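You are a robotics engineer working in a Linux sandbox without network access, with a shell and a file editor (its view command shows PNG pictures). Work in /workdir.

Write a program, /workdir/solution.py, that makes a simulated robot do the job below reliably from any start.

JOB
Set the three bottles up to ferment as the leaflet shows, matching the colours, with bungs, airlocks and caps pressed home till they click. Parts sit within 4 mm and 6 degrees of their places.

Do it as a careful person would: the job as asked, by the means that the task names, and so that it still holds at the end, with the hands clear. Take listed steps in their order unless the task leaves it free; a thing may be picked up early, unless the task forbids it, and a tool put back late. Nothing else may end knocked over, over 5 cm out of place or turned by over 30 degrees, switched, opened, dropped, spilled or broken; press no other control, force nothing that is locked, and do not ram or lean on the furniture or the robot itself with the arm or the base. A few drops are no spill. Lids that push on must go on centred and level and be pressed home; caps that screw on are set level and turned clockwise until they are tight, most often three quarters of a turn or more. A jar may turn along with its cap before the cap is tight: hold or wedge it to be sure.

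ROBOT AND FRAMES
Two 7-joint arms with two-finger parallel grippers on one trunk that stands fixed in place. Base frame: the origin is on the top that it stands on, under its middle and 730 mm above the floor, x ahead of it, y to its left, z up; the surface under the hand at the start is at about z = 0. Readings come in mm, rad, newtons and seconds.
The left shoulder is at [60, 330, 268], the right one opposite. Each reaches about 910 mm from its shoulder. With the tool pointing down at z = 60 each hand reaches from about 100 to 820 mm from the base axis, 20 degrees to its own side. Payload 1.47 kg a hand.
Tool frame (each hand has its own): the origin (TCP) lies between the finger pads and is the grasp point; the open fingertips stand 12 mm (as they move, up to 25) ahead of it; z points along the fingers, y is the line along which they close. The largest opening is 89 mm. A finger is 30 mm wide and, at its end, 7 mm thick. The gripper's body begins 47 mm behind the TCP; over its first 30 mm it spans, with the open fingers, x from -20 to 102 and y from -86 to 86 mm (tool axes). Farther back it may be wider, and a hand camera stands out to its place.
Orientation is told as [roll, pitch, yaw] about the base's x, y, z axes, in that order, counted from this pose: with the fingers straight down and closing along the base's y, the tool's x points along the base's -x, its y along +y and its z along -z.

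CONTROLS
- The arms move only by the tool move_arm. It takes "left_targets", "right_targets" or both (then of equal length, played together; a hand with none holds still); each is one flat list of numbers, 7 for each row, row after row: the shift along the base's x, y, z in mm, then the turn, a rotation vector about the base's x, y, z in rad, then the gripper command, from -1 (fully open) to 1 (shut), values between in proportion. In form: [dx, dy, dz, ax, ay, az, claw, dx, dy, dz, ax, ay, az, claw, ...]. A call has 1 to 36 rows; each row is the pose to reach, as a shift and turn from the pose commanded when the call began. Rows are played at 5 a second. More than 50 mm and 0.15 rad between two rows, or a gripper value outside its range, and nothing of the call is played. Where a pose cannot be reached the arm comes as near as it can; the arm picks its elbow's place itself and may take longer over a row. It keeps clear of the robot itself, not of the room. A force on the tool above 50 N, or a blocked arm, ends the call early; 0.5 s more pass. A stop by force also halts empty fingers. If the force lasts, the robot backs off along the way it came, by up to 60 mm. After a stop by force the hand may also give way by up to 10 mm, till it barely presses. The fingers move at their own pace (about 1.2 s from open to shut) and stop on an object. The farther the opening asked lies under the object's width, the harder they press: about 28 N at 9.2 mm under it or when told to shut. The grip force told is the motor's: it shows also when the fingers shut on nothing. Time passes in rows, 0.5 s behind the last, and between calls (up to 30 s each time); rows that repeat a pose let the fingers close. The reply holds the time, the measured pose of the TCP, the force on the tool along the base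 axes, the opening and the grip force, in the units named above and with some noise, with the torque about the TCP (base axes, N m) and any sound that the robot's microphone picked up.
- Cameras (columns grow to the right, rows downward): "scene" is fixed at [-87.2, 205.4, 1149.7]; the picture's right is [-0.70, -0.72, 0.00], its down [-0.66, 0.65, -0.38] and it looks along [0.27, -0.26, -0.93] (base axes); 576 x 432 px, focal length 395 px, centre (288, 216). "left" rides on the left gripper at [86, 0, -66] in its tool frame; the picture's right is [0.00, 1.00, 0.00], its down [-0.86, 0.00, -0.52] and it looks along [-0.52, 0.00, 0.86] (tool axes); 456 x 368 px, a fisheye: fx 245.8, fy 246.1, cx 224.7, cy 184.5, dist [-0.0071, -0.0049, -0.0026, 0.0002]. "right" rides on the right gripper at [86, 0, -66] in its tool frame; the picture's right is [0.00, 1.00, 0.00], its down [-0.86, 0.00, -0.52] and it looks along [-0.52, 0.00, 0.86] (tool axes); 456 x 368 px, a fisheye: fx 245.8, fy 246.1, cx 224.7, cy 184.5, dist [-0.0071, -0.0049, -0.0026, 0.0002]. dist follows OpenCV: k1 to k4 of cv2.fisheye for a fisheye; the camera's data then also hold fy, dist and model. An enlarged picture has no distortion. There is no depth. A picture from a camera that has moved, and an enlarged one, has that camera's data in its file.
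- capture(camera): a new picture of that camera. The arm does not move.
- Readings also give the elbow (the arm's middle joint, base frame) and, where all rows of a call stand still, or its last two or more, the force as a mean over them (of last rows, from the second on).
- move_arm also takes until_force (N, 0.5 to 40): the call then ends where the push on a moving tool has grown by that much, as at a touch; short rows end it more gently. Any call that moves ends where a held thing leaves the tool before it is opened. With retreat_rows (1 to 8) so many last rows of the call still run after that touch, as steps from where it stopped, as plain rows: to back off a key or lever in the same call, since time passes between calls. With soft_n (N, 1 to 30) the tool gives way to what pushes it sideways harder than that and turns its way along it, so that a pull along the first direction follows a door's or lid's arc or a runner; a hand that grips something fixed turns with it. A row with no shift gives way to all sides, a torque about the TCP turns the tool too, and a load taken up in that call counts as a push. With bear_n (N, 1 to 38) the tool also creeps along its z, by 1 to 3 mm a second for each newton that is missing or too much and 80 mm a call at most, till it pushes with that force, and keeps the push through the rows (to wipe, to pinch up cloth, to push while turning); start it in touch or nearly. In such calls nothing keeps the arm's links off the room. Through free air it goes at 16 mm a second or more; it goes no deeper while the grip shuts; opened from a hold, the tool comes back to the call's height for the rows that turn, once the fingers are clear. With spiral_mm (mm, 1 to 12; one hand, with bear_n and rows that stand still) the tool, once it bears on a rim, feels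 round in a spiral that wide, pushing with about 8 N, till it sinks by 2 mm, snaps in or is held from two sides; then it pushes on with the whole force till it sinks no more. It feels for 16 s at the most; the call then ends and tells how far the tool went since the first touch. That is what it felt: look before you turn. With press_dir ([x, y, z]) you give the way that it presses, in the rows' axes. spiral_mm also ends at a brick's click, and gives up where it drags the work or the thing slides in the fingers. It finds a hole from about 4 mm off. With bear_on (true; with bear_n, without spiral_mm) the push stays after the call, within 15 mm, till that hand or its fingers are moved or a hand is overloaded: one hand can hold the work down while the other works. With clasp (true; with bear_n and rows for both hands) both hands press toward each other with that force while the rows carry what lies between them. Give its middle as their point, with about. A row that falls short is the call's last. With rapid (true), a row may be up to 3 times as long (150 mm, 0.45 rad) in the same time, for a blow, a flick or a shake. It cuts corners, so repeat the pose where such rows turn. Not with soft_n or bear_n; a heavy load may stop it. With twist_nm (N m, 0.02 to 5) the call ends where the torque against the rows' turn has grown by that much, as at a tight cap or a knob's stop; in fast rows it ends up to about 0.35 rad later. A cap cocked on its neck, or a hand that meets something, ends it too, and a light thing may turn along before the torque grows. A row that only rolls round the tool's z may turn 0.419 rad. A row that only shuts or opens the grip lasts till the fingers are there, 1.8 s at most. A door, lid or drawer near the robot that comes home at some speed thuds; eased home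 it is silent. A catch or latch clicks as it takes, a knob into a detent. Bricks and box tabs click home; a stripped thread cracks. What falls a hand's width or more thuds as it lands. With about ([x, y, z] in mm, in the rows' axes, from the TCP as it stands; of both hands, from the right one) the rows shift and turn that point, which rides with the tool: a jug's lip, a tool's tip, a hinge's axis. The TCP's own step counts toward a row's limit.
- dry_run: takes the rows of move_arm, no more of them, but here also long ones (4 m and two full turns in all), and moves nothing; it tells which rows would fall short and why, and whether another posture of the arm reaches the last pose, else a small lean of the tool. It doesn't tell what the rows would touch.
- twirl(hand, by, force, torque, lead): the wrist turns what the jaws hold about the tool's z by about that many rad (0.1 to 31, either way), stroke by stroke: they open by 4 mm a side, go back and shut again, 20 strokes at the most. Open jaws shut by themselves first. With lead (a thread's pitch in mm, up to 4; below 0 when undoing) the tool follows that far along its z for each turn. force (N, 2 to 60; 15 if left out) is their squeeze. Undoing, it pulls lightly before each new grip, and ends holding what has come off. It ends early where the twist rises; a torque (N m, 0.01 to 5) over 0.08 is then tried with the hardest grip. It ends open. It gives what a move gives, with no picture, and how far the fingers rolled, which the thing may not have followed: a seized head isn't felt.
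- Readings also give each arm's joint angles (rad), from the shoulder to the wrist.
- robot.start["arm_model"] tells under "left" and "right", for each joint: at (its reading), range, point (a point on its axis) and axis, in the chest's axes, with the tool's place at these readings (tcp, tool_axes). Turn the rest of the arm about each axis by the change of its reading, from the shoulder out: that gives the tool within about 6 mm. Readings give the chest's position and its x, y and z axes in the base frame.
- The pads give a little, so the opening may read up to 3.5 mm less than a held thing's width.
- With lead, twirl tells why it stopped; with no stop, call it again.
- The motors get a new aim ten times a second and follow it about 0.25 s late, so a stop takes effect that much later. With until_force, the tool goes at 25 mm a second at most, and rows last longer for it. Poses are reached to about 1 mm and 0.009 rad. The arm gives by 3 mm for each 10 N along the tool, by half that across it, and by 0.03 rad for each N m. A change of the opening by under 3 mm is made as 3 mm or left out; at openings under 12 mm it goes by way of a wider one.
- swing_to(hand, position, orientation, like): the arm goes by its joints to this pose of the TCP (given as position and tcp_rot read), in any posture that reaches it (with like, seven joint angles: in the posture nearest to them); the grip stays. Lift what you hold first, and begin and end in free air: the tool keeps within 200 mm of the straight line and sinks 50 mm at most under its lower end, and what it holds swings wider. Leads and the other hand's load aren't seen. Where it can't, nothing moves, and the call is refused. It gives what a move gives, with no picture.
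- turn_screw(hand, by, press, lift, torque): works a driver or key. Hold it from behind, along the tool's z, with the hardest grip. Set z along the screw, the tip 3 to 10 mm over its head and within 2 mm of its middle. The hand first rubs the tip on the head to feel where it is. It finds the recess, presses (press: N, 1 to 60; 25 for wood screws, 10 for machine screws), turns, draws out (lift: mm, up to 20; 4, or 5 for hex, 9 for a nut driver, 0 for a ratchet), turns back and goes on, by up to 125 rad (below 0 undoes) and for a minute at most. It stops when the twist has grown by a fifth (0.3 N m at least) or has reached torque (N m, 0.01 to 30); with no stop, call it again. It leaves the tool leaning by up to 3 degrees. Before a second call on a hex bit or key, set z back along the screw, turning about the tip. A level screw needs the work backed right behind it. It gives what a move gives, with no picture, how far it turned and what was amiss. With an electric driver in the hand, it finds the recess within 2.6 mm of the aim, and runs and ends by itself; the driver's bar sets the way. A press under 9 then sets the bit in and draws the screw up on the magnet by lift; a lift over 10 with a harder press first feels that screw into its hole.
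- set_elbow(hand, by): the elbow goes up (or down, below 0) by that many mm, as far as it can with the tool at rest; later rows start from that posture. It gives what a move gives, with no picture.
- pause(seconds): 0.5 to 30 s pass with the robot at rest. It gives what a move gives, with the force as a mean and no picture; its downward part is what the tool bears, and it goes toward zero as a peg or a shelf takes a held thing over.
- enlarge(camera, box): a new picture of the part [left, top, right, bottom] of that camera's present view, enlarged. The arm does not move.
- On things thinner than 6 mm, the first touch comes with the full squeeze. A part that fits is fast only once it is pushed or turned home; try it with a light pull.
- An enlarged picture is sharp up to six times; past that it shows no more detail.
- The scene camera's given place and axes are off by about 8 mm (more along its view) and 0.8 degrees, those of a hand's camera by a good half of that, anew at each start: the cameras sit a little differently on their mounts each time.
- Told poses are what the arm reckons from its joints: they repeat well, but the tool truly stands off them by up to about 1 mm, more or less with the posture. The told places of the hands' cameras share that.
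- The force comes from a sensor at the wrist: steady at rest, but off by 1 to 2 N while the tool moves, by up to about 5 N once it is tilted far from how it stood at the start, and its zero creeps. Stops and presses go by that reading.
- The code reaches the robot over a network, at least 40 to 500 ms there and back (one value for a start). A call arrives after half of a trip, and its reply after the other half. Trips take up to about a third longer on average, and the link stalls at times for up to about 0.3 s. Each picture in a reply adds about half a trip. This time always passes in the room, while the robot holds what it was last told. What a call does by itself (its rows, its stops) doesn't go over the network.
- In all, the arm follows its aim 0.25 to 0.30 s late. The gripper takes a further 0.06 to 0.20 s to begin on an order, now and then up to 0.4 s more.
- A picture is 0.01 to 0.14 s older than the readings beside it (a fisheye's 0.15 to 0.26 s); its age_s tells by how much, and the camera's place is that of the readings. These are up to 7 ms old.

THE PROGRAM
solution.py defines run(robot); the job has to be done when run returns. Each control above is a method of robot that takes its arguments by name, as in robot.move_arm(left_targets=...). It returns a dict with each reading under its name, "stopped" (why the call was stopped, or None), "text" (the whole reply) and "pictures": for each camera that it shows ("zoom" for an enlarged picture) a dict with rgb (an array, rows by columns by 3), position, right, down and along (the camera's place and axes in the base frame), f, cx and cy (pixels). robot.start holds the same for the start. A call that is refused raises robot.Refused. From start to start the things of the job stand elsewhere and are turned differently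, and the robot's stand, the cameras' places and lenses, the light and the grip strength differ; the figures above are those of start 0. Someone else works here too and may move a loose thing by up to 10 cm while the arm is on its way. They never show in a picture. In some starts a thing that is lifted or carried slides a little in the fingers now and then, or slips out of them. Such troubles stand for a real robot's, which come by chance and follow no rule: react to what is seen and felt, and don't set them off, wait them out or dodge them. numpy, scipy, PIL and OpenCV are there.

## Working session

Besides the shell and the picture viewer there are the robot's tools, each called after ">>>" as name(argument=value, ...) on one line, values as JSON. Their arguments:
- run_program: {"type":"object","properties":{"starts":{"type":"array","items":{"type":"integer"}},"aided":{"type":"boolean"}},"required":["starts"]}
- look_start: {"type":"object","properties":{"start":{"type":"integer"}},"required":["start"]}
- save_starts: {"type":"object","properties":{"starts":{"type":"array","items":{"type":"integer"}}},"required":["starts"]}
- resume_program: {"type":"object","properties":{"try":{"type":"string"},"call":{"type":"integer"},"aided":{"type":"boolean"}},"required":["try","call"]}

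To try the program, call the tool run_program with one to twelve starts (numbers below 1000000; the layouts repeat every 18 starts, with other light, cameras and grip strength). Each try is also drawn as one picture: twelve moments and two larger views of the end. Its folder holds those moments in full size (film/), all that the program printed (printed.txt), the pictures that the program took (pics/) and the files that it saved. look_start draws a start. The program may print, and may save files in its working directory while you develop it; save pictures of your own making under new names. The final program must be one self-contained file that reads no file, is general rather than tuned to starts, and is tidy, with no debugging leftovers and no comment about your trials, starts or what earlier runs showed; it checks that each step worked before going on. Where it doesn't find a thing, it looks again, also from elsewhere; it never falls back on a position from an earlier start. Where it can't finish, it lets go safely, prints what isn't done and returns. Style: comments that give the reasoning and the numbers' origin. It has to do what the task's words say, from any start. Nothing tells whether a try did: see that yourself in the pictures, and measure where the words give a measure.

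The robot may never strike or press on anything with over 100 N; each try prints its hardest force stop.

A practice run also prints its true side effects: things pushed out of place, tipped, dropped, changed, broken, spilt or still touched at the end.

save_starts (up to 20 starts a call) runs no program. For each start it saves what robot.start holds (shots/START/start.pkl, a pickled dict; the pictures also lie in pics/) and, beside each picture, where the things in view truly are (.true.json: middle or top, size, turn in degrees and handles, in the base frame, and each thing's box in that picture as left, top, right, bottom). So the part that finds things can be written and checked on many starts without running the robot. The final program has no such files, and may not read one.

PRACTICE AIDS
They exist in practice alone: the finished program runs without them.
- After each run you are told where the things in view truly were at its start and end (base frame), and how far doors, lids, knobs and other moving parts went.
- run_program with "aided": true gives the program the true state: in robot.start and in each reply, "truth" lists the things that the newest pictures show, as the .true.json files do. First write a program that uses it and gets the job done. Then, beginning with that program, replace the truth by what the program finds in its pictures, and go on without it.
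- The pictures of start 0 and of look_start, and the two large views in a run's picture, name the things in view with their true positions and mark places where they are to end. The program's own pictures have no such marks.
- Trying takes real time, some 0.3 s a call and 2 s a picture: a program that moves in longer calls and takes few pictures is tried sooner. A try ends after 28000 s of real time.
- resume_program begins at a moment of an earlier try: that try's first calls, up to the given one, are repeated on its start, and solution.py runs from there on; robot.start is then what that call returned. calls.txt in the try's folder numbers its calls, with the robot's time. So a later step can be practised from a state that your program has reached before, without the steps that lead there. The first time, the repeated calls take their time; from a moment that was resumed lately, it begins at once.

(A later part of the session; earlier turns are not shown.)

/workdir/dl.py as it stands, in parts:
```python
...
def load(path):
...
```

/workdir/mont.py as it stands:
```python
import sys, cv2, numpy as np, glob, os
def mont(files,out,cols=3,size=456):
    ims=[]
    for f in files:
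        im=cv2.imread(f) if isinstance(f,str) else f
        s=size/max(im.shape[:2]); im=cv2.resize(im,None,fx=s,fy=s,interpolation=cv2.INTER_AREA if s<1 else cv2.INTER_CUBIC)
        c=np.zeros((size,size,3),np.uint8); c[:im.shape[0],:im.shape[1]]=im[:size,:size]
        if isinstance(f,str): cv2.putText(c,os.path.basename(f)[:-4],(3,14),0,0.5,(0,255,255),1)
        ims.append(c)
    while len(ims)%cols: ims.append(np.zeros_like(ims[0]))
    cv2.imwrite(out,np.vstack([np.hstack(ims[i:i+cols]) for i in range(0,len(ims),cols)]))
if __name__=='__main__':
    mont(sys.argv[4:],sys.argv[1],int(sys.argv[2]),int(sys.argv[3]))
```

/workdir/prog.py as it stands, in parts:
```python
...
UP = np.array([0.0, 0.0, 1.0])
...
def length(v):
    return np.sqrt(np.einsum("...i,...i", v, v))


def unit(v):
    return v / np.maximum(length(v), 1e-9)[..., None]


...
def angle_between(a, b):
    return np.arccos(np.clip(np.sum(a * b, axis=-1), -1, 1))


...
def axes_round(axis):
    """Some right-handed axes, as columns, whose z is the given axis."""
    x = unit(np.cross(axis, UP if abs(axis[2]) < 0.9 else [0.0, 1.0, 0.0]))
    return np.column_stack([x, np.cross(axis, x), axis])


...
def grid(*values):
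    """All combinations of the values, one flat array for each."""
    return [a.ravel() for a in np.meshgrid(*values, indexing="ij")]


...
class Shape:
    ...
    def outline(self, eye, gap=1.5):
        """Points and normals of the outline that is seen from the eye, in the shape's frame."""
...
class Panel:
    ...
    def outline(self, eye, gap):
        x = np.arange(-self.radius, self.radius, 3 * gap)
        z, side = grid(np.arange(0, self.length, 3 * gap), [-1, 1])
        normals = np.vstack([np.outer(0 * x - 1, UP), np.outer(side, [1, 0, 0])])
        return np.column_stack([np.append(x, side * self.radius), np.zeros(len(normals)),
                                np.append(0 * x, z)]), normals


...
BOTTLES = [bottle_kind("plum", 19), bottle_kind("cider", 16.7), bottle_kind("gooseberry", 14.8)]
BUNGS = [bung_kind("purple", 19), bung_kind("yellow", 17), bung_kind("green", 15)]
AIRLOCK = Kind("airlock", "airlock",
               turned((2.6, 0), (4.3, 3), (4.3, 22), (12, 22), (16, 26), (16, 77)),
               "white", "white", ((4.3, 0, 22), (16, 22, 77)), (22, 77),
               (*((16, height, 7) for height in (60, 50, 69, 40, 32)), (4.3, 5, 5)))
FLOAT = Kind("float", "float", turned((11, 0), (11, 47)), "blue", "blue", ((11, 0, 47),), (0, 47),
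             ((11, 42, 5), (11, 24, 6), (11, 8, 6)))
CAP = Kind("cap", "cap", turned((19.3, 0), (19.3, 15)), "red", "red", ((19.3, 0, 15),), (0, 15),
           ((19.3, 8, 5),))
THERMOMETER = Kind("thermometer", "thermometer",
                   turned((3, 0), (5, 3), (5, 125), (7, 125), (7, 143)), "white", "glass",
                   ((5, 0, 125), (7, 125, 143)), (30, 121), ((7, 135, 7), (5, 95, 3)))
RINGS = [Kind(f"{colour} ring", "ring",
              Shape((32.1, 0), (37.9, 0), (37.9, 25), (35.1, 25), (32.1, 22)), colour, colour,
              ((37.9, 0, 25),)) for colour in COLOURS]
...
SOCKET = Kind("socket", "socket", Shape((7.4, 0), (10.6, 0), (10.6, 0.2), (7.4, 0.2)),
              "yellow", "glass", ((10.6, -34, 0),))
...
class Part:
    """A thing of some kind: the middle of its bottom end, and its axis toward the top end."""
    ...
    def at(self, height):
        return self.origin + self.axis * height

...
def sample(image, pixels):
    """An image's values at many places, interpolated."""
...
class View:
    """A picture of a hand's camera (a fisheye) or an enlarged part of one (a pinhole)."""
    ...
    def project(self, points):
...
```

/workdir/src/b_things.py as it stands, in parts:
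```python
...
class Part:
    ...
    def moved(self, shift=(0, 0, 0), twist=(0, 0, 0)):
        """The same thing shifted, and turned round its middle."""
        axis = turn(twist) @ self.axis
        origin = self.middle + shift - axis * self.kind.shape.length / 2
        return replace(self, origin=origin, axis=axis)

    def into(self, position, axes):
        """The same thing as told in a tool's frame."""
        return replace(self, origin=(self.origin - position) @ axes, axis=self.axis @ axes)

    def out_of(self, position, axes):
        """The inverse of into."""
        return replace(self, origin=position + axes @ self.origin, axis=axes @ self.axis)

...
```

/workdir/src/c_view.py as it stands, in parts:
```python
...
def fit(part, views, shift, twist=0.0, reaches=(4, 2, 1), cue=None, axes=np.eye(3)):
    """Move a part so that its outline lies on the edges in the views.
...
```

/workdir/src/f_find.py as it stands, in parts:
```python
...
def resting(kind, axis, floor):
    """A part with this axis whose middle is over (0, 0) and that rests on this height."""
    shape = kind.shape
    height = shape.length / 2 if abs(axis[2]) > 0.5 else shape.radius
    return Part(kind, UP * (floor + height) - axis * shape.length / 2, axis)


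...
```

View /workdir/v/m.png

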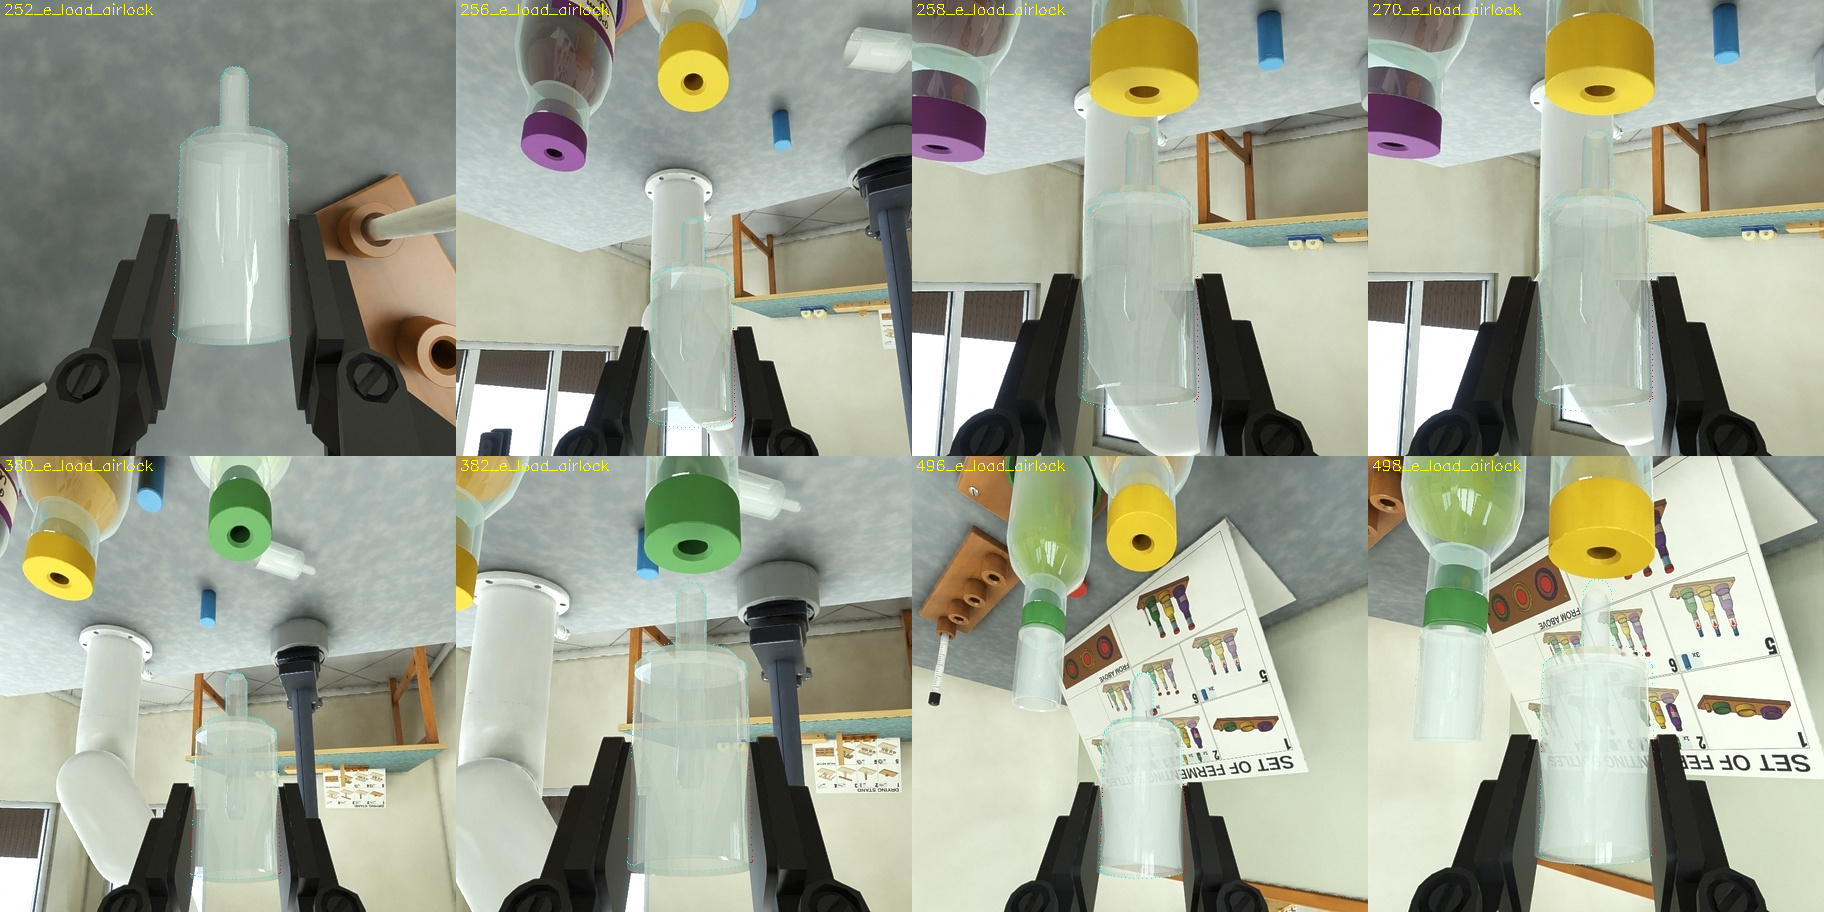

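```bash
cd /workdir/runs/017_start1 && awk -F'[][]' '$2>=400 && $2<=430' log.txt | cut -c1-220; grep -n "refus\|REFUS" -B3 log.txt | cut -c1-200 | tail -30; grep -n "^42[0-3]" calls.txt | cut -c1-600
```

```text
[400] L swing to [203.3  20.8 125.8] t=565.6 at [202.5  21.4 125.8] w=41.2 g=0.0 F=[0.8, 0.0, -0.2]  
[401] L swing to [203.3  20.8 125.8] t=567.9 at [203.3  21.3 126.4] w=41.2 g=0.0 F=[-2.0, 0.7, -0.5]  
[402] L move [0. 0. 0.] rot 0.0 uf=None t=568.7 at [203.2  21.2 126.2] w=41.2 g=0.1 F=[-2.2, 0.9, -0.5]  
[403]   FIT review airlock sup 0.74 d=[ 1.  -2.6 -8.5] dang=5.3 o=[165.  -36.7  12.9] tilt=97.9 | vs airlock [ 1.  -1.2 -8.4] tilt 91
[404] L move [  3.   -2.7 -62.1] rot 5.4 uf=None t=570.5 at [206.   19.   63.6] w=41.2 g=0.0 F=[-2.4, 1.0, -0.8]  
[405]   FIT fetch airlock sup 0.74 d=[ 0.3 -0.5 -1.5] dang=1.6 o=[165.2 -36.9  12.4] tilt=99.4 | vs airlock [ 1.3 -1.7 -9.9] tilt 91
[406] L move [ 0.   0.  62.1] rot 0.0 uf=None t=573.1 at [206.4  17.4 125.9] w=41.2 g=0.0 F=[-2.3, 1.4, -0.9]  
[406] == fetch 16s False
[406] == next_move 10s right airlock [ 453.7 -112.2   15.3] -> 0 [391.2 205.2 201.5] cost 14.5 head/tilt [array([49., 48.]), array([-45., -45.])] contact 60 hc 2.5
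[407] R move [0. 0. 0.] rot 0.0 uf=None t=584.2 at [ 264.8 -473.9  479.3] w=41.6 g=0.0 F=[0.4, 0.1, -0.1]  
[408] L swing to [205.8  17.3 330. ] t=585.8 at [206.1  17.3 330.2] w=41.2 g=0.1 F=[-2.4, 0.9, -1.3]  
[409] L swing to [356.8 201.8 370. ] t=587.4 at [357.4 202.6 369.8] w=41.2 g=0.0 F=[0.5, -0.3, -0.3]  
[410] L swing to [346.3 424.8 410. ] t=589.0 at [346.2 424.9 410.5] w=41.2 g=0.1 F=[1.7, -0.5, 0.0]  
[411] L swing to [200.  572.4 450. ] t=590.5 at [199.7 572.7 450.3] w=41.2 g=0.0 F=[0.7, 0.0, -0.1]  
[412] R swing to [ 394.7 -352.4  302.7] t=593.2 at [ 394.8 -352.4  302.5] w=41.6 g=0.0 F=[0.7, -0.1, -0.6]  
[413] R swing to [ 433.3 -136.   125.9] t=596.4 at [ 433.  -135.9  125.1] w=41.6 g=0.1 F=[0.7, 0.1, 0.0]  
[414] R move [0. 0. 0.] rot 0.0 uf=None t=597.2 at [ 433.2 -136.   125.3] w=41.6 g=0.0 F=[0.7, 0.0, 0.0]  
[415]   FIT review cap sup 0.87 d=[ 0.2 -2.3  0. ] dang=0.0 o=[ 482.7 -134.8   -0.1] tilt=0.0 | vs dust cap [ 0.7  0.2 -0.6] tilt 0
[415]   FIT review airlock sup 0.99 d=[ 0.1 -0.8 -0.7] dang=0.4 o=[478.7 -83.7  16.4] tilt=92.6 | vs airlock [ 0.8  0.  -1.4] tilt 90
[416] R move [  0.2  -0.8 -56.6] rot 0.4 uf=None t=598.8 at [ 433.5 -137.    69.1] w=41.6 g=0.0 F=[0.3, -0.1, 0.1]  
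[417]   FIT fetch airlock sup 0.98 d=[-0.1 -0.3  1.3] dang=1.6 o=[478.7 -84.   16.6] tilt=91.0 | vs airlock [ 0.7 -0.2 -0.1] tilt 90
[418] R move [  0.2   0.2 -33.8] rot 1.6 uf=6 t=601.0 at [ 433.9 -137.5   35.9] w=41.6 g=0.0 F=[0.3, -0.3, -0.2]  
[419] R move [0. 0. 0.] rot 0.0 uf=None t=602.4 at [ 433.7 -137.5   36. ] w=32.0 g=23.2 F=[0.1, -0.2, 0.0]  
[420] R move [ 0.   0.  90.3] rot 0.0 uf=None t=604.2 at [ 433.5 -137.1  125.4] w=32.0 g=24.0 F=[0.1, -0.1, -0.2]  
[421]   FIT measure_load airlock sup 0.99 d=[0.1 0.3 1.2] dang=0.5 o=[479.1 -83.7 107.1] tilt=90.8 | vs airlock [ 0.1 -0.1  1.5] tilt 90
[421] == fetch 21s True
[422] REFUSED swing_to swing_to was refused: it found no way there; nothing moved
[422] MISHAP in insert swing_to was refused: it found no way there; nothing moved
[423] L move [0. 0. 0.] rot 0.0 uf=None t=606.3 at [200.3 572.1 450. ] w=88.8 g=0.1 F=[0.7, -0.1, -0.3]  
[424] R swing to [ 433.3 -136.   125.9] t=607.2 at [ 433.2 -136.6  125.6] w=32.0 g=24.6 F=[0.3, -0.2, 0.1]  
[425] R move [0. 0. 0.] rot 0.0 uf=None t=608.0 at [ 433.2 -136.4  125.5] w=32.0 g=24.1 F=[0.3, -0.2, 0.0]  
[426]   FIT measure_load airlock sup 0.98 d=[-0.1 -0.   0.1] dang=0.3 o=[478.8 -82.5 109.3] tilt=92.3 | vs airlock [-0.   0.2  1.7] tilt 92
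[427] R move [ -0.1  -1.  -56.1] rot 1.4 uf=None t=609.5 at [ 433.8 -137.5   69.9] w=32.0 g=23.8 F=[0.0, -0.5, 0.0]  
[428] R move [ -0.9   0.3 -39.4] rot 0.0 uf=4 t=612.2 at [ 432.7 -137.    35.7] w=32.0 g=23.9 F=[0.0, -0.3, 0.5] STOP stopped in row 10 (right hand): the force on the tool changed by as much as was asked; the commanded p
[429] R move [0. 0. 0.] rot 0.0 uf=None t=613.4 at [ 432.7 -137.1   35.6] w=40.9 g=0.2 F=[0.3, 0.0, 0.0]  
[430] R move [ 0.   0.  90.2] rot 0.0 uf=None t=615.2 at [ 432.6 -137.4  125.9] w=40.9 g=0.1 F=[0.4, -0.2, 0.1]  
[430] == set_down 7s None
433-[420] R move [ 0.   0.  90.3] rot 0.0 uf=None t=604.2 at [ 433.5 -137.1  125.4] w=32.0 g=24.0 F=[0.1, -0.1, -0.2]  
434-[421]   FIT measure_load airlock sup 0.99 d=[0.1 0.3 1.2] dang=0.5 o=[479.1 -83.7 107.1] tilt=90.8 | vs airlock [ 0.1 -0.1  1.5] tilt 90
435-[421] == fetch 21s True
436:[422] REFUSED swing_to swing_to was refused: it found no way there; nothing moved
437:[422] MISHAP in insert swing_to was refused: it found no way there; nothing moved
--
646-[634] R move [ 0.   0.  98.3] rot 0.0 uf=None t=884.9 at [ 431.3 -139.9  126. ] w=32.0 g=24.0 F=[0.5, 0.0, 0.2]  
647-[635]   FIT measure_load airlock sup 0.95 d=[-0.1  0.2  1.1] dang=0.2 o=[477.9 -84.3 115.4] tilt=90.8 | vs airlock [0.1 0.3 0.8] tilt 90
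648-[635] == fetch 18s True
649:[636] REFUSED swing_to swing_to was refused: it found no way there; nothing moved
650:[636] MISHAP in insert swing_to was refused: it found no way there; nothing moved
--
726-[720] R move [ 0.   0.  90.1] rot 0.0 uf=None t=1009.7 at [ 433.7 -136.9  126.2] w=32.0 g=24.3 F=[0.4, 0.3, 0.1]  
727-[721]   FIT measure_load airlock sup 0.97 d=[-0.2  0.   0.6] dang=0.3 o=[478.  -83.5 107.8] tilt=90.9 | vs airlock [ 0.4 -0.1  1.2] tilt 91
728-[721] == fetch 21s True
729:[722] REFUSED swing_to swing_to was refused: it found no way there; nothing moved
730:[722] MISHAP in insert swing_to was refused: it found no way there; nothing moved
--
807-[807] R move [ 0.   0.  92.3] rot 0.0 uf=None t=1147.9 at [ 430.6 -142.   126.2] w=32.0 g=25.1 F=[0.4, 0.3, -0.2]  
808-[808]   FIT measure_load airlock sup 0.98 d=[ 0.3 -0.1  0.4] dang=0.3 o=[479.1 -83.8 109.8] tilt=90.7 | vs airlock [ 0.5 -0.4  1.3] tilt 90
809-[808] == fetch 19s True
810:[809] REFUSED swing_to swing_to was refused: it found no way there; nothing moved
811:[809] MISHAP in insert swing_to was refused: it found no way there; nothing moved
420:420 604.2 s move_arm
421:421 604.5 s enlarge
422:422 606.3 s move_arm
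423:423 607.2 s swing_to
```

```bash
cd /workdir/runs/017_start1 && grep "==" log.txt | cut -c1-260
```

```text
[107] == survey 109s plum bottle[358.7 356.   75.9]/0 cider bottle[584.6 206.3  76. ]/0 gooseberry bottle[341.9 526.1  75. ]/0 purple bung[239.2 403.7  15. ]/0 yellow bung[279.9 -86.5  14.7]/0 green bung[588.6 397.4  15.1]/0 float[502.4 160.9  23.4]/0 float[14
[107] == next_move 2s left gooseberry bottle [341.9 526.1  75. ] -> 2 [390.4  -5.1  93. ] cost 1.8 head/tilt [array([0., 0.]), array([0., 0.])] contact 141 hc 0.0
[118] == fetch 21s True
[126] == insert 12s None
[128] == next_move 0s left cider bottle [584.6 206.3  76. ] -> 1 [390.6 100.1  93. ] cost 1.6 head/tilt [array([15.,  0.]), array([0., 0.])] contact 141 hc 0.0
[137] == fetch 7s True
[144] == insert 9s None
[146] == next_move 0s left plum bottle [360.4 354.1  76. ] -> 0 [390.7 205.3  93. ] cost 1.7 head/tilt [array([15.,  0.]), array([15.,  0.])] contact 141 hc 0.0
[155] == fetch 7s True
[162] == insert 10s None
[164] == next_move 1s left yellow bung [279.9 -86.5  14.7] -> 1 [390.7 100.3 170. ] cost 2.5 head/tilt [array([0., 0.]), array([0., 0.])] contact 22 hc 0.0
[174] == fetch 9s True
[183] == insert 11s None
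[191] == press 8s None
[191] == next_move 0s left green bung [588.3 396.6  15.1] -> 2 [390.7  -5.  170. ] cost 2.5 head/tilt [array([15.,  0.]), array([0., 0.])] contact 22 hc 0.0
[200] == fetch 9s True
[208] == insert 11s None
[215] == press 4s None
[215] == next_move 0s left purple bung [239.7 403.7  14.8] -> 0 [390.9 205.1 170. ] cost 5.8 head/tilt [array([ 15., -15.]), array([ 15., -15.])] contact 22 hc 0.0
[226] == fetch 11s True
[233] == insert 10s None
[240] == press 5s None
[240] == next_move 18s right airlock [ 437.7 -376.8   17. ] -> 1 [390.8 100.2 201.5] cost 8.8 head/tilt [array([-121.,   44.]), array([-30., -45.])] contact 60 hc 0.0
[252] == fetch 19s True
[315] == set_down 9s None
[364] == survey 45s float[502.4 161.6  23.5]/0 float[141.5 114.6  23.4]/0 float[321.2  98.1  23.4]/0 cap[ 208.8 -331.9    7.3]/0 cap[ 224.7 -227.8    7.3]/0 cap[ 482.5 -132.6    7.4]/0 thermometer[ 383.1 -339.3   83.2]/0 airlock[ 453.7 -112.2   15.3]/93 airloc
[364] == next_move 19s right airlock [ 438.8 -373.9   16.9] -> 2 [391.5  -5.4 201.5] cost 8.9 head/tilt [array([-121.,   46.]), array([-15., -45.])] contact 60 hc 0.0
[376] == fetch 22s True
[384] == insert 11s None
[394] == press 10s None
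[394] == next_move 11s left airlock [187.   -3.7  16.1] -> 1 [389.4 100.  201.5] cost 10.0 head/tilt [array([-124.,   49.]), array([ 60., -45.])] contact 60 hc 1.0
[406] == fetch 16s False
[406] == next_move 10s right airlock [ 453.7 -112.2   15.3] -> 0 [391.2 205.2 201.5] cost 14.5 head/tilt [array([49., 48.]), array([-45., -45.])] contact 60 hc 2.5
[421] == fetch 21s True
[430] == set_down 7s None
[481] == survey 48s float[321.6  98.1  23.3]/0 float[502.6 161.3  23.5]/0 float[141.7 114.2  23.4]/0 cap[ 209.  -331.4    7.4]/0 cap[ 224.9 -227.9    7.6]/0 cap[ 482.2 -133.3    7.6]/0 thermometer[ 382.7 -340.1   83.3]/0 airlock[ 452.6 -112.3   18.3]/87 airloc
[481] == next_move 6s right airlock [ 452.6 -112.3   18.3] -> 1 [389.4 100.  201.5] cost 9.8 head/tilt [array([50., 42.]), array([135., -45.])] contact 60 hc 0.0
[492] == fetch 17s True
[558] == set_down 14s None
[608] == survey 47s float[501.8 161.5  23.5]/0 float[141.5 114.   23.4]/0 float[320.8  97.5  23.4]/0 cap[ 224.8 -227.8    7.3]/0 cap[ 208.1 -331.7    7.2]/0 cap[ 482.2 -133.     7.4]/0 thermometer[ 381.8 -340.5   83.4]/0 airlock[ 452.1 -112.1   17.2]/90 airloc
[608] == next_move 2s left airlock [189.2  -3.3  19.7] -> 1 [390.1  99.1 201.5] cost 8.3 head/tilt [array([-125.,   45.]), array([ 60., -45.])] contact 60 hc 0.0
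[620] == fetch 14s False
[620] == next_move 6s right airlock [ 452.1 -112.1   17.2] -> 0 [391.2 205.2 201.5] cost 10.9 head/tilt [array([48., 45.]), array([-45., -45.])] contact 60 hc 0.0
[635] == fetch 18s True
[644] == set_down 8s None
[694] == survey 44s float[502.5 161.6  23.5]/0 float[321.6  98.   23.4]/0 float[141.5 114.2  23.4]/0 cap[ 208.6 -331.9    7.3]/0 cap[ 224.4 -227.9    7.4]/0 cap[ 482.  -132.8    7.6]/0 thermometer[ 382.7 -340.5   83.4]/0 airlock[ 452.2 -112.5   16.1]/93 airloc
[694] == next_move 7s left airlock [187.4  -4.3  18.9] -> 0 [391.2 205.2 201.5] cost 8.3 head/tilt [array([-123.,   46.]), array([ 60., -45.])] contact 60 hc 0.0
[706] == fetch 18s False
[706] == next_move 11s right airlock [ 452.2 -112.5   16.1] -> 0 [391.2 205.2 201.5] cost 13.9 head/tilt [array([50., 48.]), array([-45., -45.])] contact 60 hc 2.5
[721] == fetch 21s True
[730] == set_down 9s None
[781] == survey 47s float[321.6  98.1  23.3]/0 float[502.6 161.4  23.4]/0 float[142.  114.3  23.5]/0 cap[ 209.2 -331.4    7.3]/0 cap[ 225.1 -227.7    7.5]/0 cap[ 481.9 -133.     7.8]/0 thermometer[ 382.9 -340.4   83.3]/0 airlock[ 453.  -112.5   16.2]/89 airloc
[781] == next_move 12s left airlock [186.3  -4.2  14.5] -> 0 [391.2 205.2 201.5] cost 10.4 head/tilt [array([-124.,   49.]), array([ 60., -45.])] contact 60 hc 1.0
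[793] == fetch 19s False
[793] == next_move 11s right airlock [ 453.  -112.5   16.2] -> 0 [391.2 205.2 201.5] cost 11.7 head/tilt [array([50., 44.]), array([-45., -45.])] contact 69 hc 2.0
[808] == fetch 19s True
[815] == set_down 6s None
```

```bash
cd /workdir/runs/017_start1/ov && python3 /workdir/mont.py /workdir/v/m.png 3 600 405_fetch_airlock.jpg 619_fetch_airlock.jpg 705_fetch_airlock.jpg; python3 -c "
import pickle
d=pickle.load(open('405_fetch_airlock.pkl','rb'))
for t in d['truth']: print(t)
print(d['part'],d['out'],d['a'],d['k'])
"
```

```text
{'name': 'plum wine bottle', 'centre': [390.0, 205.0, 93.0], 'size': [62.0, 62.0, 150.0], 'yaw': 1.0, 'tilt': 0, 'foot_top_z': [18.0, 168.0]}
{'name': 'airlock float', 'centre': [142.0, 115.0, 24.0], 'size': [22.0, 22.0, 47.0], 'yaw': -32.0, 'tilt': 0, 'foot_top_z': [0.0, 47.0]}
{'name': 'cider bottle', 'centre': [390.0, 100.0, 93.0], 'size': [62.0, 62.0, 150.0], 'yaw': 52.0, 'tilt': 0, 'foot_top_z': [18.0, 168.0]}
{'name': 'airlock float', 'centre': [321.0, 97.0, 24.0], 'size': [22.0, 22.0, 47.0], 'yaw': 76.0, 'tilt': 0, 'foot_top_z': [0.0, 47.0]}
{'name': 'gooseberry wine bottle', 'centre': [391.0, -5.0, 93.0], 'size': [62.0, 62.0, 150.0], 'yaw': 56.0, 'tilt': 0, 'foot_top_z': [18.0, 168.0]}
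{'name': 'airlock float', 'centre': [501.0, 160.0, 24.0], 'size': [22.0, 22.0, 47.0], 'yaw': 153.0, 'tilt': 0, 'foot_top_z': [0.0, 47.0]}
{'name': 'thermometer', 'centre': [381.0, -341.0, 84.0], 'size': [14.0, 14.0, 143.0], 'yaw': -94.0, 'tilt': 0, 'foot_top_z': [12.0, 155.0]}
{'name': 'purple bung', 'centre': [390.0, 205.0, 169.0], 'size': [38.0, 38.0, 30.0], 'yaw': 15.0, 'tilt': 0, 'foot_top_z': [154.0, 184.0]}
{'name': 'airlock', 'centre': [391.0, -5.0, 201.0], 'size': [32.0, 32.0, 77.0], 'yaw': 49.0, 'tilt': 0, 'foot_top_z': [162.0, 239.0]}
{'name': 'dust cap', 'centre': [482.0, -135.0, 8.0], 'size': [39.0, 39.0, 15.0], 'yaw': -4.0, 'tilt': 0, 'foot_top_z': [0.0, 15.0]}
{'name': 'yellow bung', 'centre': [390.0, 100.0, 169.0], 'size': [34.0, 34.0, 30.0], 'yaw': -28.0, 'tilt': 0, 'foot_top_z': [154.0, 184.0]}
{'name': 'airlock', 'centre': [453.0, -113.0, 16.0], 'size': [32.0, 32.0, 77.0], 'yaw': 139.0, 'tilt': 90, 'foot_top_z': [-7.0, 38.0]}
{'name': 'dust cap', 'centre': [224.0, -228.0, 8.0], 'size': [39.0, 39.0, 15.0], 'yaw': -120.0, 'tilt': 0, 'foot_top_z': [0.0, 15.0]}
{'name': 'green bung', 'centre': [391.0, -5.0, 169.0], 'size': [30.0, 30.0, 30.0], 'yaw': 149.0, 'tilt': 0, 'foot_top_z': [154.0, 184.0]}
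{'name': 'airlock', 'centre': [187.0, -5.0, 16.0], 'size': [32.0, 32.0, 77.0], 'yaw': -34.0, 'tilt': 91, 'foot_top_z': [-5.0, 37.0]}
{'name': 'dust cap', 'centre': [208.0, -331.0, 8.0], 'size': [39.0, 39.0, 15.0], 'yaw': -79.0, 'tilt': 0, 'foot_top_z': [0.0, 15.0]}
('airlock', array([165.03310685, -36.67690505,  12.90631713]), array([ 0.59616797,  0.79108309, -0.13700835])) (array([165.16419155, -36.86105673,  12.40751717]), array([ 0.60116296,  0.78225567, -0.16333756])) ((5, 5, 3), (0.1, 0.1, 0.2), (4, 2, 1)) {}
```

View /workdir/v/m.png

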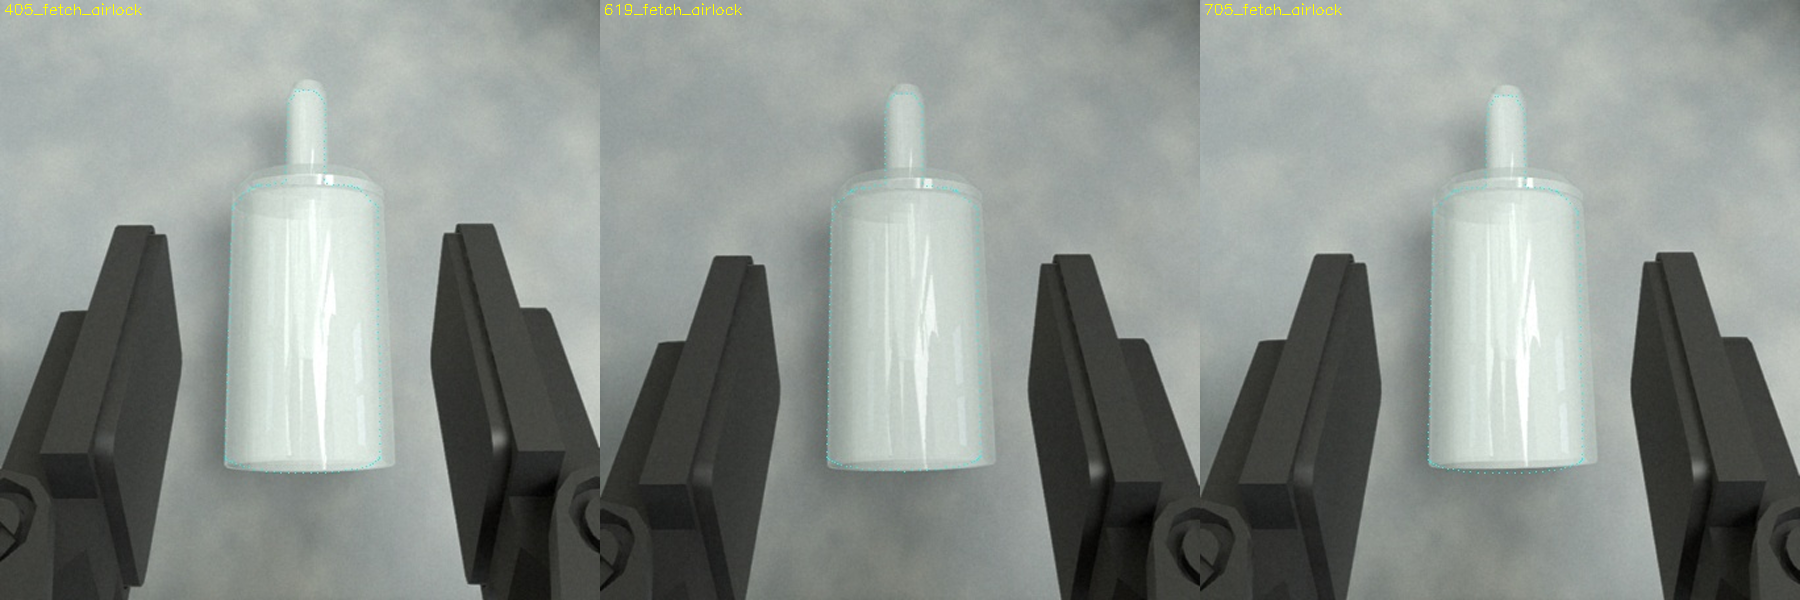

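```bash
cd /workdir && cat > ovl.py <<'EOF'
import pickle, glob, sys, os
from prog import *
from mont import mont
np.set_printoptions(suppress=True,precision=2,linewidth=200)
KINDS={k.name:k for k in BOTTLES+BUNGS+RINGS+[AIRLOCK,FLOAT,CAP,THERMOMETER,SOCKET]}
def ld(f):
    d=pickle.load(open(f,'rb')); vs=[]
    for p,depth,mount,grey in d['views']:
        class A: pass
        A.mount=mount; A.grey=grey
        v=View(p,A); v.depth=depth; vs.append(v)
    d['views']=vs; k=KINDS[d['part'][0]]
    d['part']=Part(k,d['part'][1],d['part'][2]); d['out']=Part(k,*d['out'])
    return d
def truth_of(d,part):
    x=min(d['truth'],key=lambda x:np.linalg.norm(part.middle-x['centre'])); return np.array(x['centre']),x['tilt']
def draw(v,parts,label=''):
    im=v.rgb[...,::-1].copy()
    for p,c in zip(parts,[(0,0,255),(255,0,0),(0,160,0)]):
        A=axes_round(p.axis); P,_=p.kind.shape.outline((v.eye-p.origin)@A,1.5); U=v.project(p.origin+P@A.T)
        for u in U: cv2.circle(im,(int(u[0]+.5),int(u[1]+.5)),0,c,-1)
    cv2.putText(im,label,(3,14),0,0.5,(0,255,255),1)
    return im
EOF
cat > t9.py <<'EOF'
from ovl import *
import matplotlib; matplotlib.use('Agg'); import matplotlib.pyplot as plt
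fig,ax=plt.subplots(2,3,figsize=(16,9))
for a,f in zip(ax.flat,['405_fetch','248_fetch','488_fetch','252_e_load','492_e_load','421_e_load']):
    d=ld(f'runs/017_start1/ov/{f}_airlock.pkl'); v=d['views'][-1]; p=d['out']
    if f[0:3]=='405': 
        c,_=truth_of(d,p); ax_=unit(p.axis*[1,1,0]); p=Part(AIRLOCK,c-ax_*38.5,ax_)
    side=unit(np.cross(p.axis,v.eye-p.middle)); s=np.arange(-24,24,0.1)
    for h in (12,32,45):
        P=p.at(h)+s[:,None]*side; a.plot(s,sample(v.image,v.project(P)).min(-1))
    a.set_title(f); a.grid()
plt.tight_layout(); plt.savefig('v/m.png',dpi=90)
EOF
python3 t9.py
```

```text
Traceback (most recent call last):
  File "/workdir/t9.py", line 2, in <module>
    import matplotlib; matplotlib.use('Agg'); import matplotlib.pyplot as plt
    ^^^^^^^^^^^^^^^^^
ModuleNotFoundError: No module named 'matplotlib'
```

```bash
cd /workdir && cat > t9.py <<'EOF'
from ovl import *
ims=[]
for f in ['405_fetch','248_fetch','488_fetch','252_e_load','492_e_load','421_e_load']:
    d=ld(f'runs/017_start1/ov/{f}_airlock.pkl'); v=d['views'][-1]; p=d['out']
    if f[0:3]=='405': 
        c,_=truth_of(d,p); ax_=unit(p.axis*[1,1,0]); p=Part(AIRLOCK,c-ax_*38.5,ax_)
    side=unit(np.cross(p.axis,v.eye-p.middle)); s=np.arange(-24,24,0.1)
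    im=np.full((576,576,3),255,np.uint8)
    for x in range(-24,25,2): cv2.line(im,((x+24)*12,0),((x+24)*12,576),(120,120,120) if abs(x)==16 else (230,230,230),1)
    for y in np.arange(0.5,2.5,.25): cv2.line(im,(0,int(576-(y-.5)*288)),(576,int(576-(y-.5)*288)),(230,230,230),1)
    for h,c in zip((12,32,45),[(0,0,255),(255,0,0),(0,160,0)]):
        P=p.at(h)+s[:,None]*side; y=sample(v.image,v.project(P)).min(-1)
        cv2.polylines(im,[np.int32(np.c_[(s+24)*12,576-(y-.5)*288])],False,c,1)
    cv2.putText(im,f,(3,14),0,.5,(0,0,0),1); ims.append(im)
mont(ims,'v/m.png',3,576)
EOF
python3 t9.py
```

```text
(no output)
```

View /workdir/v/m.png

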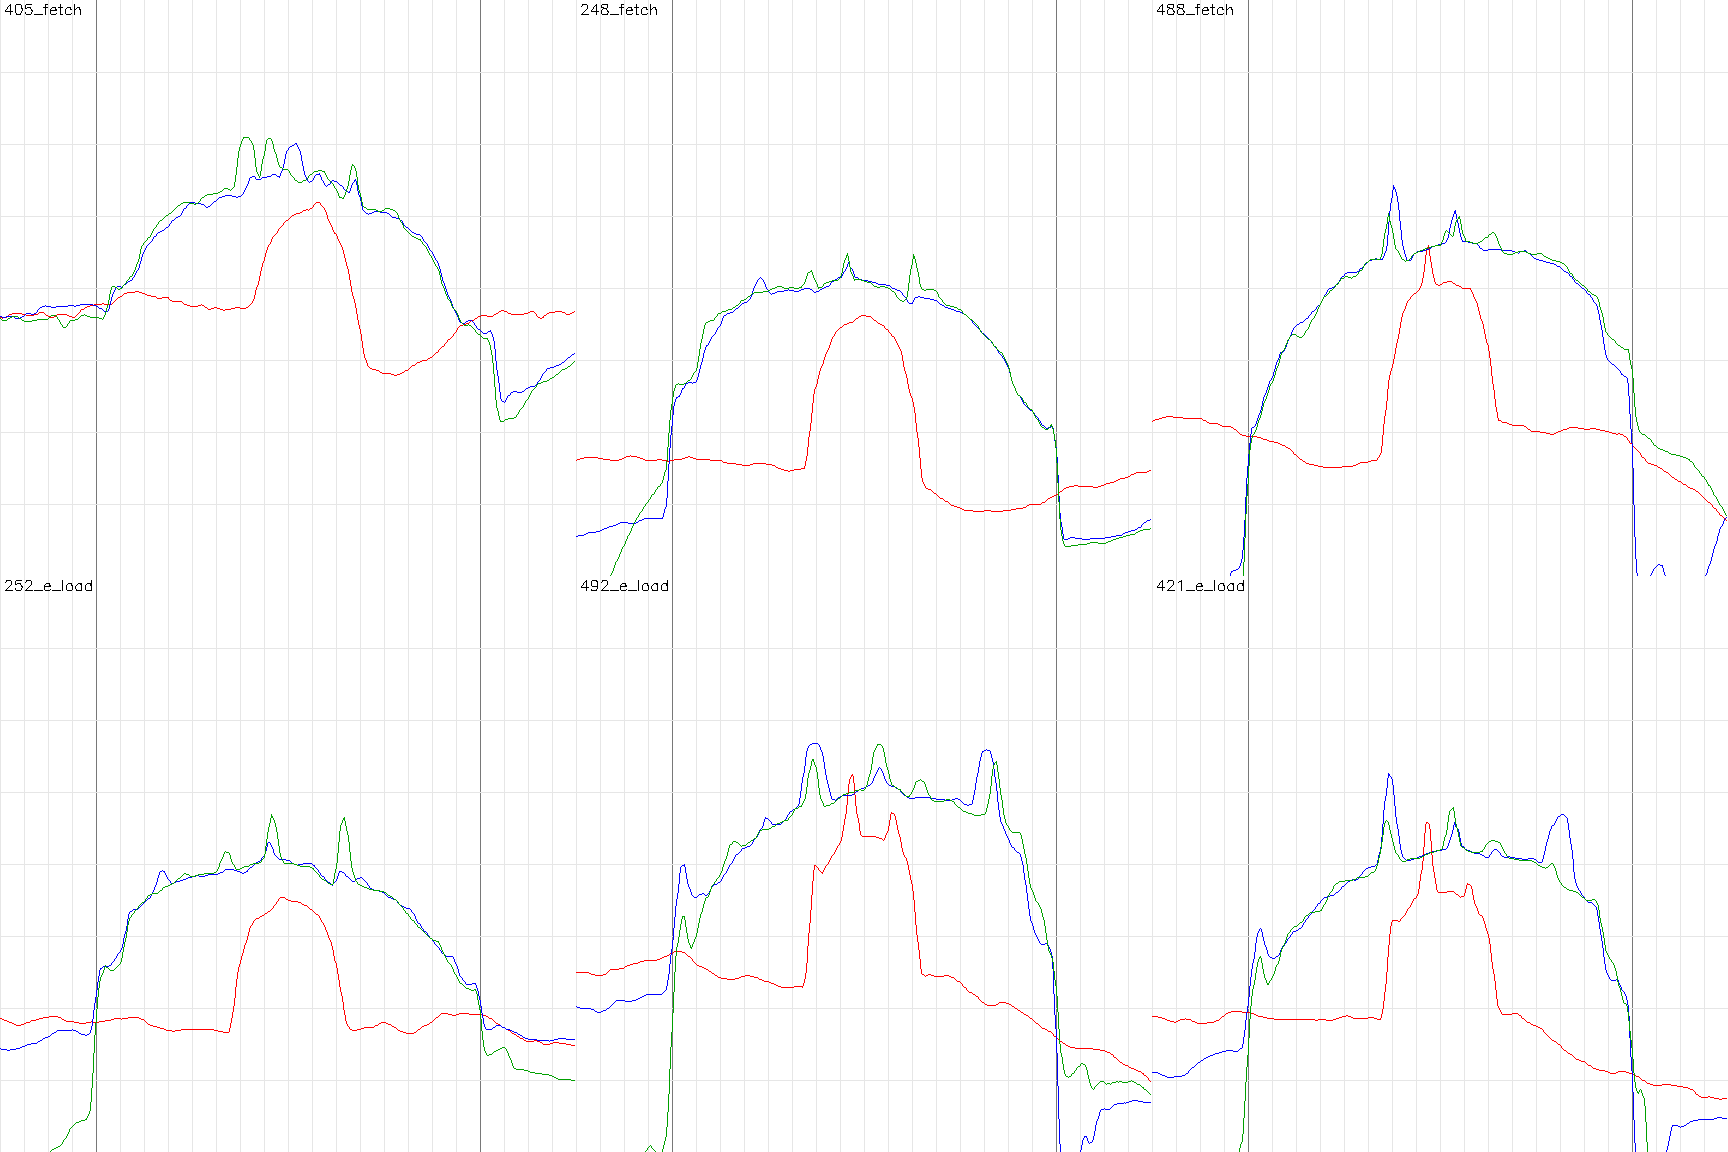

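```bash
cd /workdir && cat > t9.py <<'EOF'
from ovl import *
R='runs/017_start1/ov/'
for f in sorted(glob.glob(R+'*fetch_airlock.pkl')):
    d=ld(f); p=d['part']; c,t=truth_of(d,p)
    flat=resting(AIRLOCK,unit(p.axis*[1,1,0]),0).moved(p.middle*[1,1,0])
    a,sa=fit(flat,d['views'],(5,5,.3),(0,0,.2),(4,2,1)); b,sb=fit(a,d['views'],(5,5,3),(.1,.1,.2),(4,2,1))
    print(f[-22:],'flat %.2f'%sa,a.middle-c,'free %.2f'%sb,b.middle-c,'%.1f'%np.degrees(np.arcsin(b.axis[2])))
for ref,later in ((252,(256,258,262,266,270,274,278,282)),(376,(380,382)),(492,(496,498,503,507,511,515))):
    d=ld(R+f'{ref}_e_load_airlock.pkl'); v=d['views'][-1]; inh=d['out'].into(v.eye,v.axes)
    for n in later:
        d=ld(R+f'{n}_e_load_airlock.pkl'); v=d['views'][-1]; p=inh.out_of(v.eye,v.axes); c,t=truth_of(d,p); s=f'{n} prior {p.middle-c} {np.degrees(angle_between(p.axis,UP)):.1f}/{t}'
        for cue in ('white','glass'):
            a,sa=fit(p,[v],.5,(.005,.01,.005),(1.5,.8),cue,d['k']['axes']); b,sb=fit(p,[v],(3,.7,3),(.01,.08,.01),(5,3,1.5,.8),cue,d['k']['axes'])
            s+=f' | {cue} {sa:.2f} {length(a.origin-p.origin):.1f} wide {sb:.2f} {length(b.origin-p.origin):.1f} {np.degrees(angle_between(b.axis,p.axis)):.1f}'
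        print(s)
EOF
OMP_NUM_THREADS=1 python3 t9.py
```

```text
/248_fetch_airlock.pkl flat 0.91 [-0.84  0.12 -0.06] free 0.90 [-0.87  0.05 -0.46] -0.2
/372_fetch_airlock.pkl flat 0.89 [-0.19 -0.58  0.07] free 0.91 [-0.15 -0.52  0.61] -0.6
/405_fetch_airlock.pkl flat 0.68 [ 1.03 -0.58 -0.14] free 0.71 [ 1.03 -0.53 -2.73] -0.7
/417_fetch_airlock.pkl flat 0.97 [ 0.65 -0.3   0.03] free 0.98 [ 0.68 -0.26  0.02] -0.8
/488_fetch_airlock.pkl flat 0.95 [-0.05 -0.68  0.07] free 0.96 [-0.   -0.63  0.17] -1.0
/619_fetch_airlock.pkl flat 0.68 [ 0.74 -0.24 -0.12] free 0.73 [ 1.05 -0.15 -3.17] 0.3
/631_fetch_airlock.pkl flat 0.96 [-0.17 -0.5   0.06] free 0.96 [-0.11 -0.45  0.2 ] -0.9
/705_fetch_airlock.pkl flat 0.67 [ 0.67 -0.1  -0.11] free 0.72 [ 0.86 -0.14 -2.85] -0.4
/717_fetch_airlock.pkl flat 0.95 [ 0.22 -0.82  0.05] free 0.96 [ 0.27 -0.74  0.25] -0.9
/792_fetch_airlock.pkl flat 0.67 [ 0.7  -0.17 -0.11] free 0.72 [ 0.84 -0.02 -2.25] 0.3
/804_fetch_airlock.pkl flat 0.96 [-0.36 -0.39  0.1 ] free 0.96 [-0.36 -0.39  0.42] -0.6
256 prior [ 0.52 -1.27  0.16] 0.3/0 | white 0.30 0.2 wide 0.47 4.0 2.6 | glass 0.69 0.2 wide 0.76 1.0 4.4
258 prior [ 0.39 -0.64 -0.24] 3.4/4 | white 0.43 0.2 wide 0.47 1.1 2.5 | glass 0.87 0.1 wide 0.77 1.9 5.1
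262 prior [ 0.48 -1.   -0.49] 5.1/6 | white 0.41 0.2 wide 0.48 1.0 3.3 | glass 0.88 0.1 wide 0.77 0.3 0.2
266 prior [ 0.18 -0.91 -0.18] 5.1/6 | white 0.38 0.2 wide 0.48 1.1 3.7 | glass 0.89 0.1 wide 0.88 0.2 0.2
270 prior [ 0.48 -0.4  -0.39] 5.1/6 | white 0.41 0.2 wide 0.45 1.1 2.8 | glass 0.88 0.1 wide 0.80 1.1 5.2
274 prior [-0.21 -0.59  0.2 ] 5.1/5 | white 0.41 0.2 wide 0.43 1.0 3.1 | glass 0.89 0.1 wide 0.79 1.5 5.5
278 prior [ 0.77 -0.62 -0.45] 5.2/5 | white 0.41 0.2 wide 0.49 1.2 4.0 | glass 0.85 0.1 wide 0.72 1.4 5.2
282 prior [ 0.58 -0.51 -0.59] 5.1/5 | white 0.42 0.2 wide 0.43 1.1 2.7 | glass 0.89 0.1 wide 0.79 1.6 5.3
380 prior [ 0.43  0.01 -0.02] 0.7/2 | white 0.64 0.2 wide 0.73 2.6 2.0 | glass 0.83 0.1 wide 0.85 0.5 1.2
382 prior [-0.08 -0.77 -0.49] 2.0/1 | white 0.59 0.3 wide 0.66 1.3 1.4 | glass 0.90 0.2 wide 0.91 0.2 1.0
496 prior [ 0.03 -0.08  0.12] 0.7/1 | white 0.49 0.2 wide 0.54 1.6 2.9 | glass 0.73 0.4 wide 0.74 1.6 0.7
498 prior [-0.76  0.51  0.8 ] 2.7/3 | white 0.51 0.1 wide 0.48 1.4 0.7 | glass 0.82 0.3 wide 0.82 0.8 0.1
503 prior [-0.16  0.05  0.2 ] 5.6/6 | white 0.43 0.1 wide 0.54 2.0 0.3 | glass 0.75 0.3 wide 0.77 1.0 0.7
507 prior [-0.67  0.34 -0.05] 5.5/6 | white 0.43 0.1 wide 0.51 1.6 0.4 | glass 0.77 0.2 wide 0.76 0.8 0.3
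511 prior [-0.21  0.6   0.12] 9.2/10 | white 0.38 0.1 wide 0.51 2.1 1.8 | glass 0.75 0.3 wide 0.80 3.1 1.4
515 prior [-0.09  0.1   0.52] 9.8/10 | white 0.41 0.2 wide 0.54 2.2 1.8 | glass 0.77 0.3 wide 0.79 3.2 2.3
```

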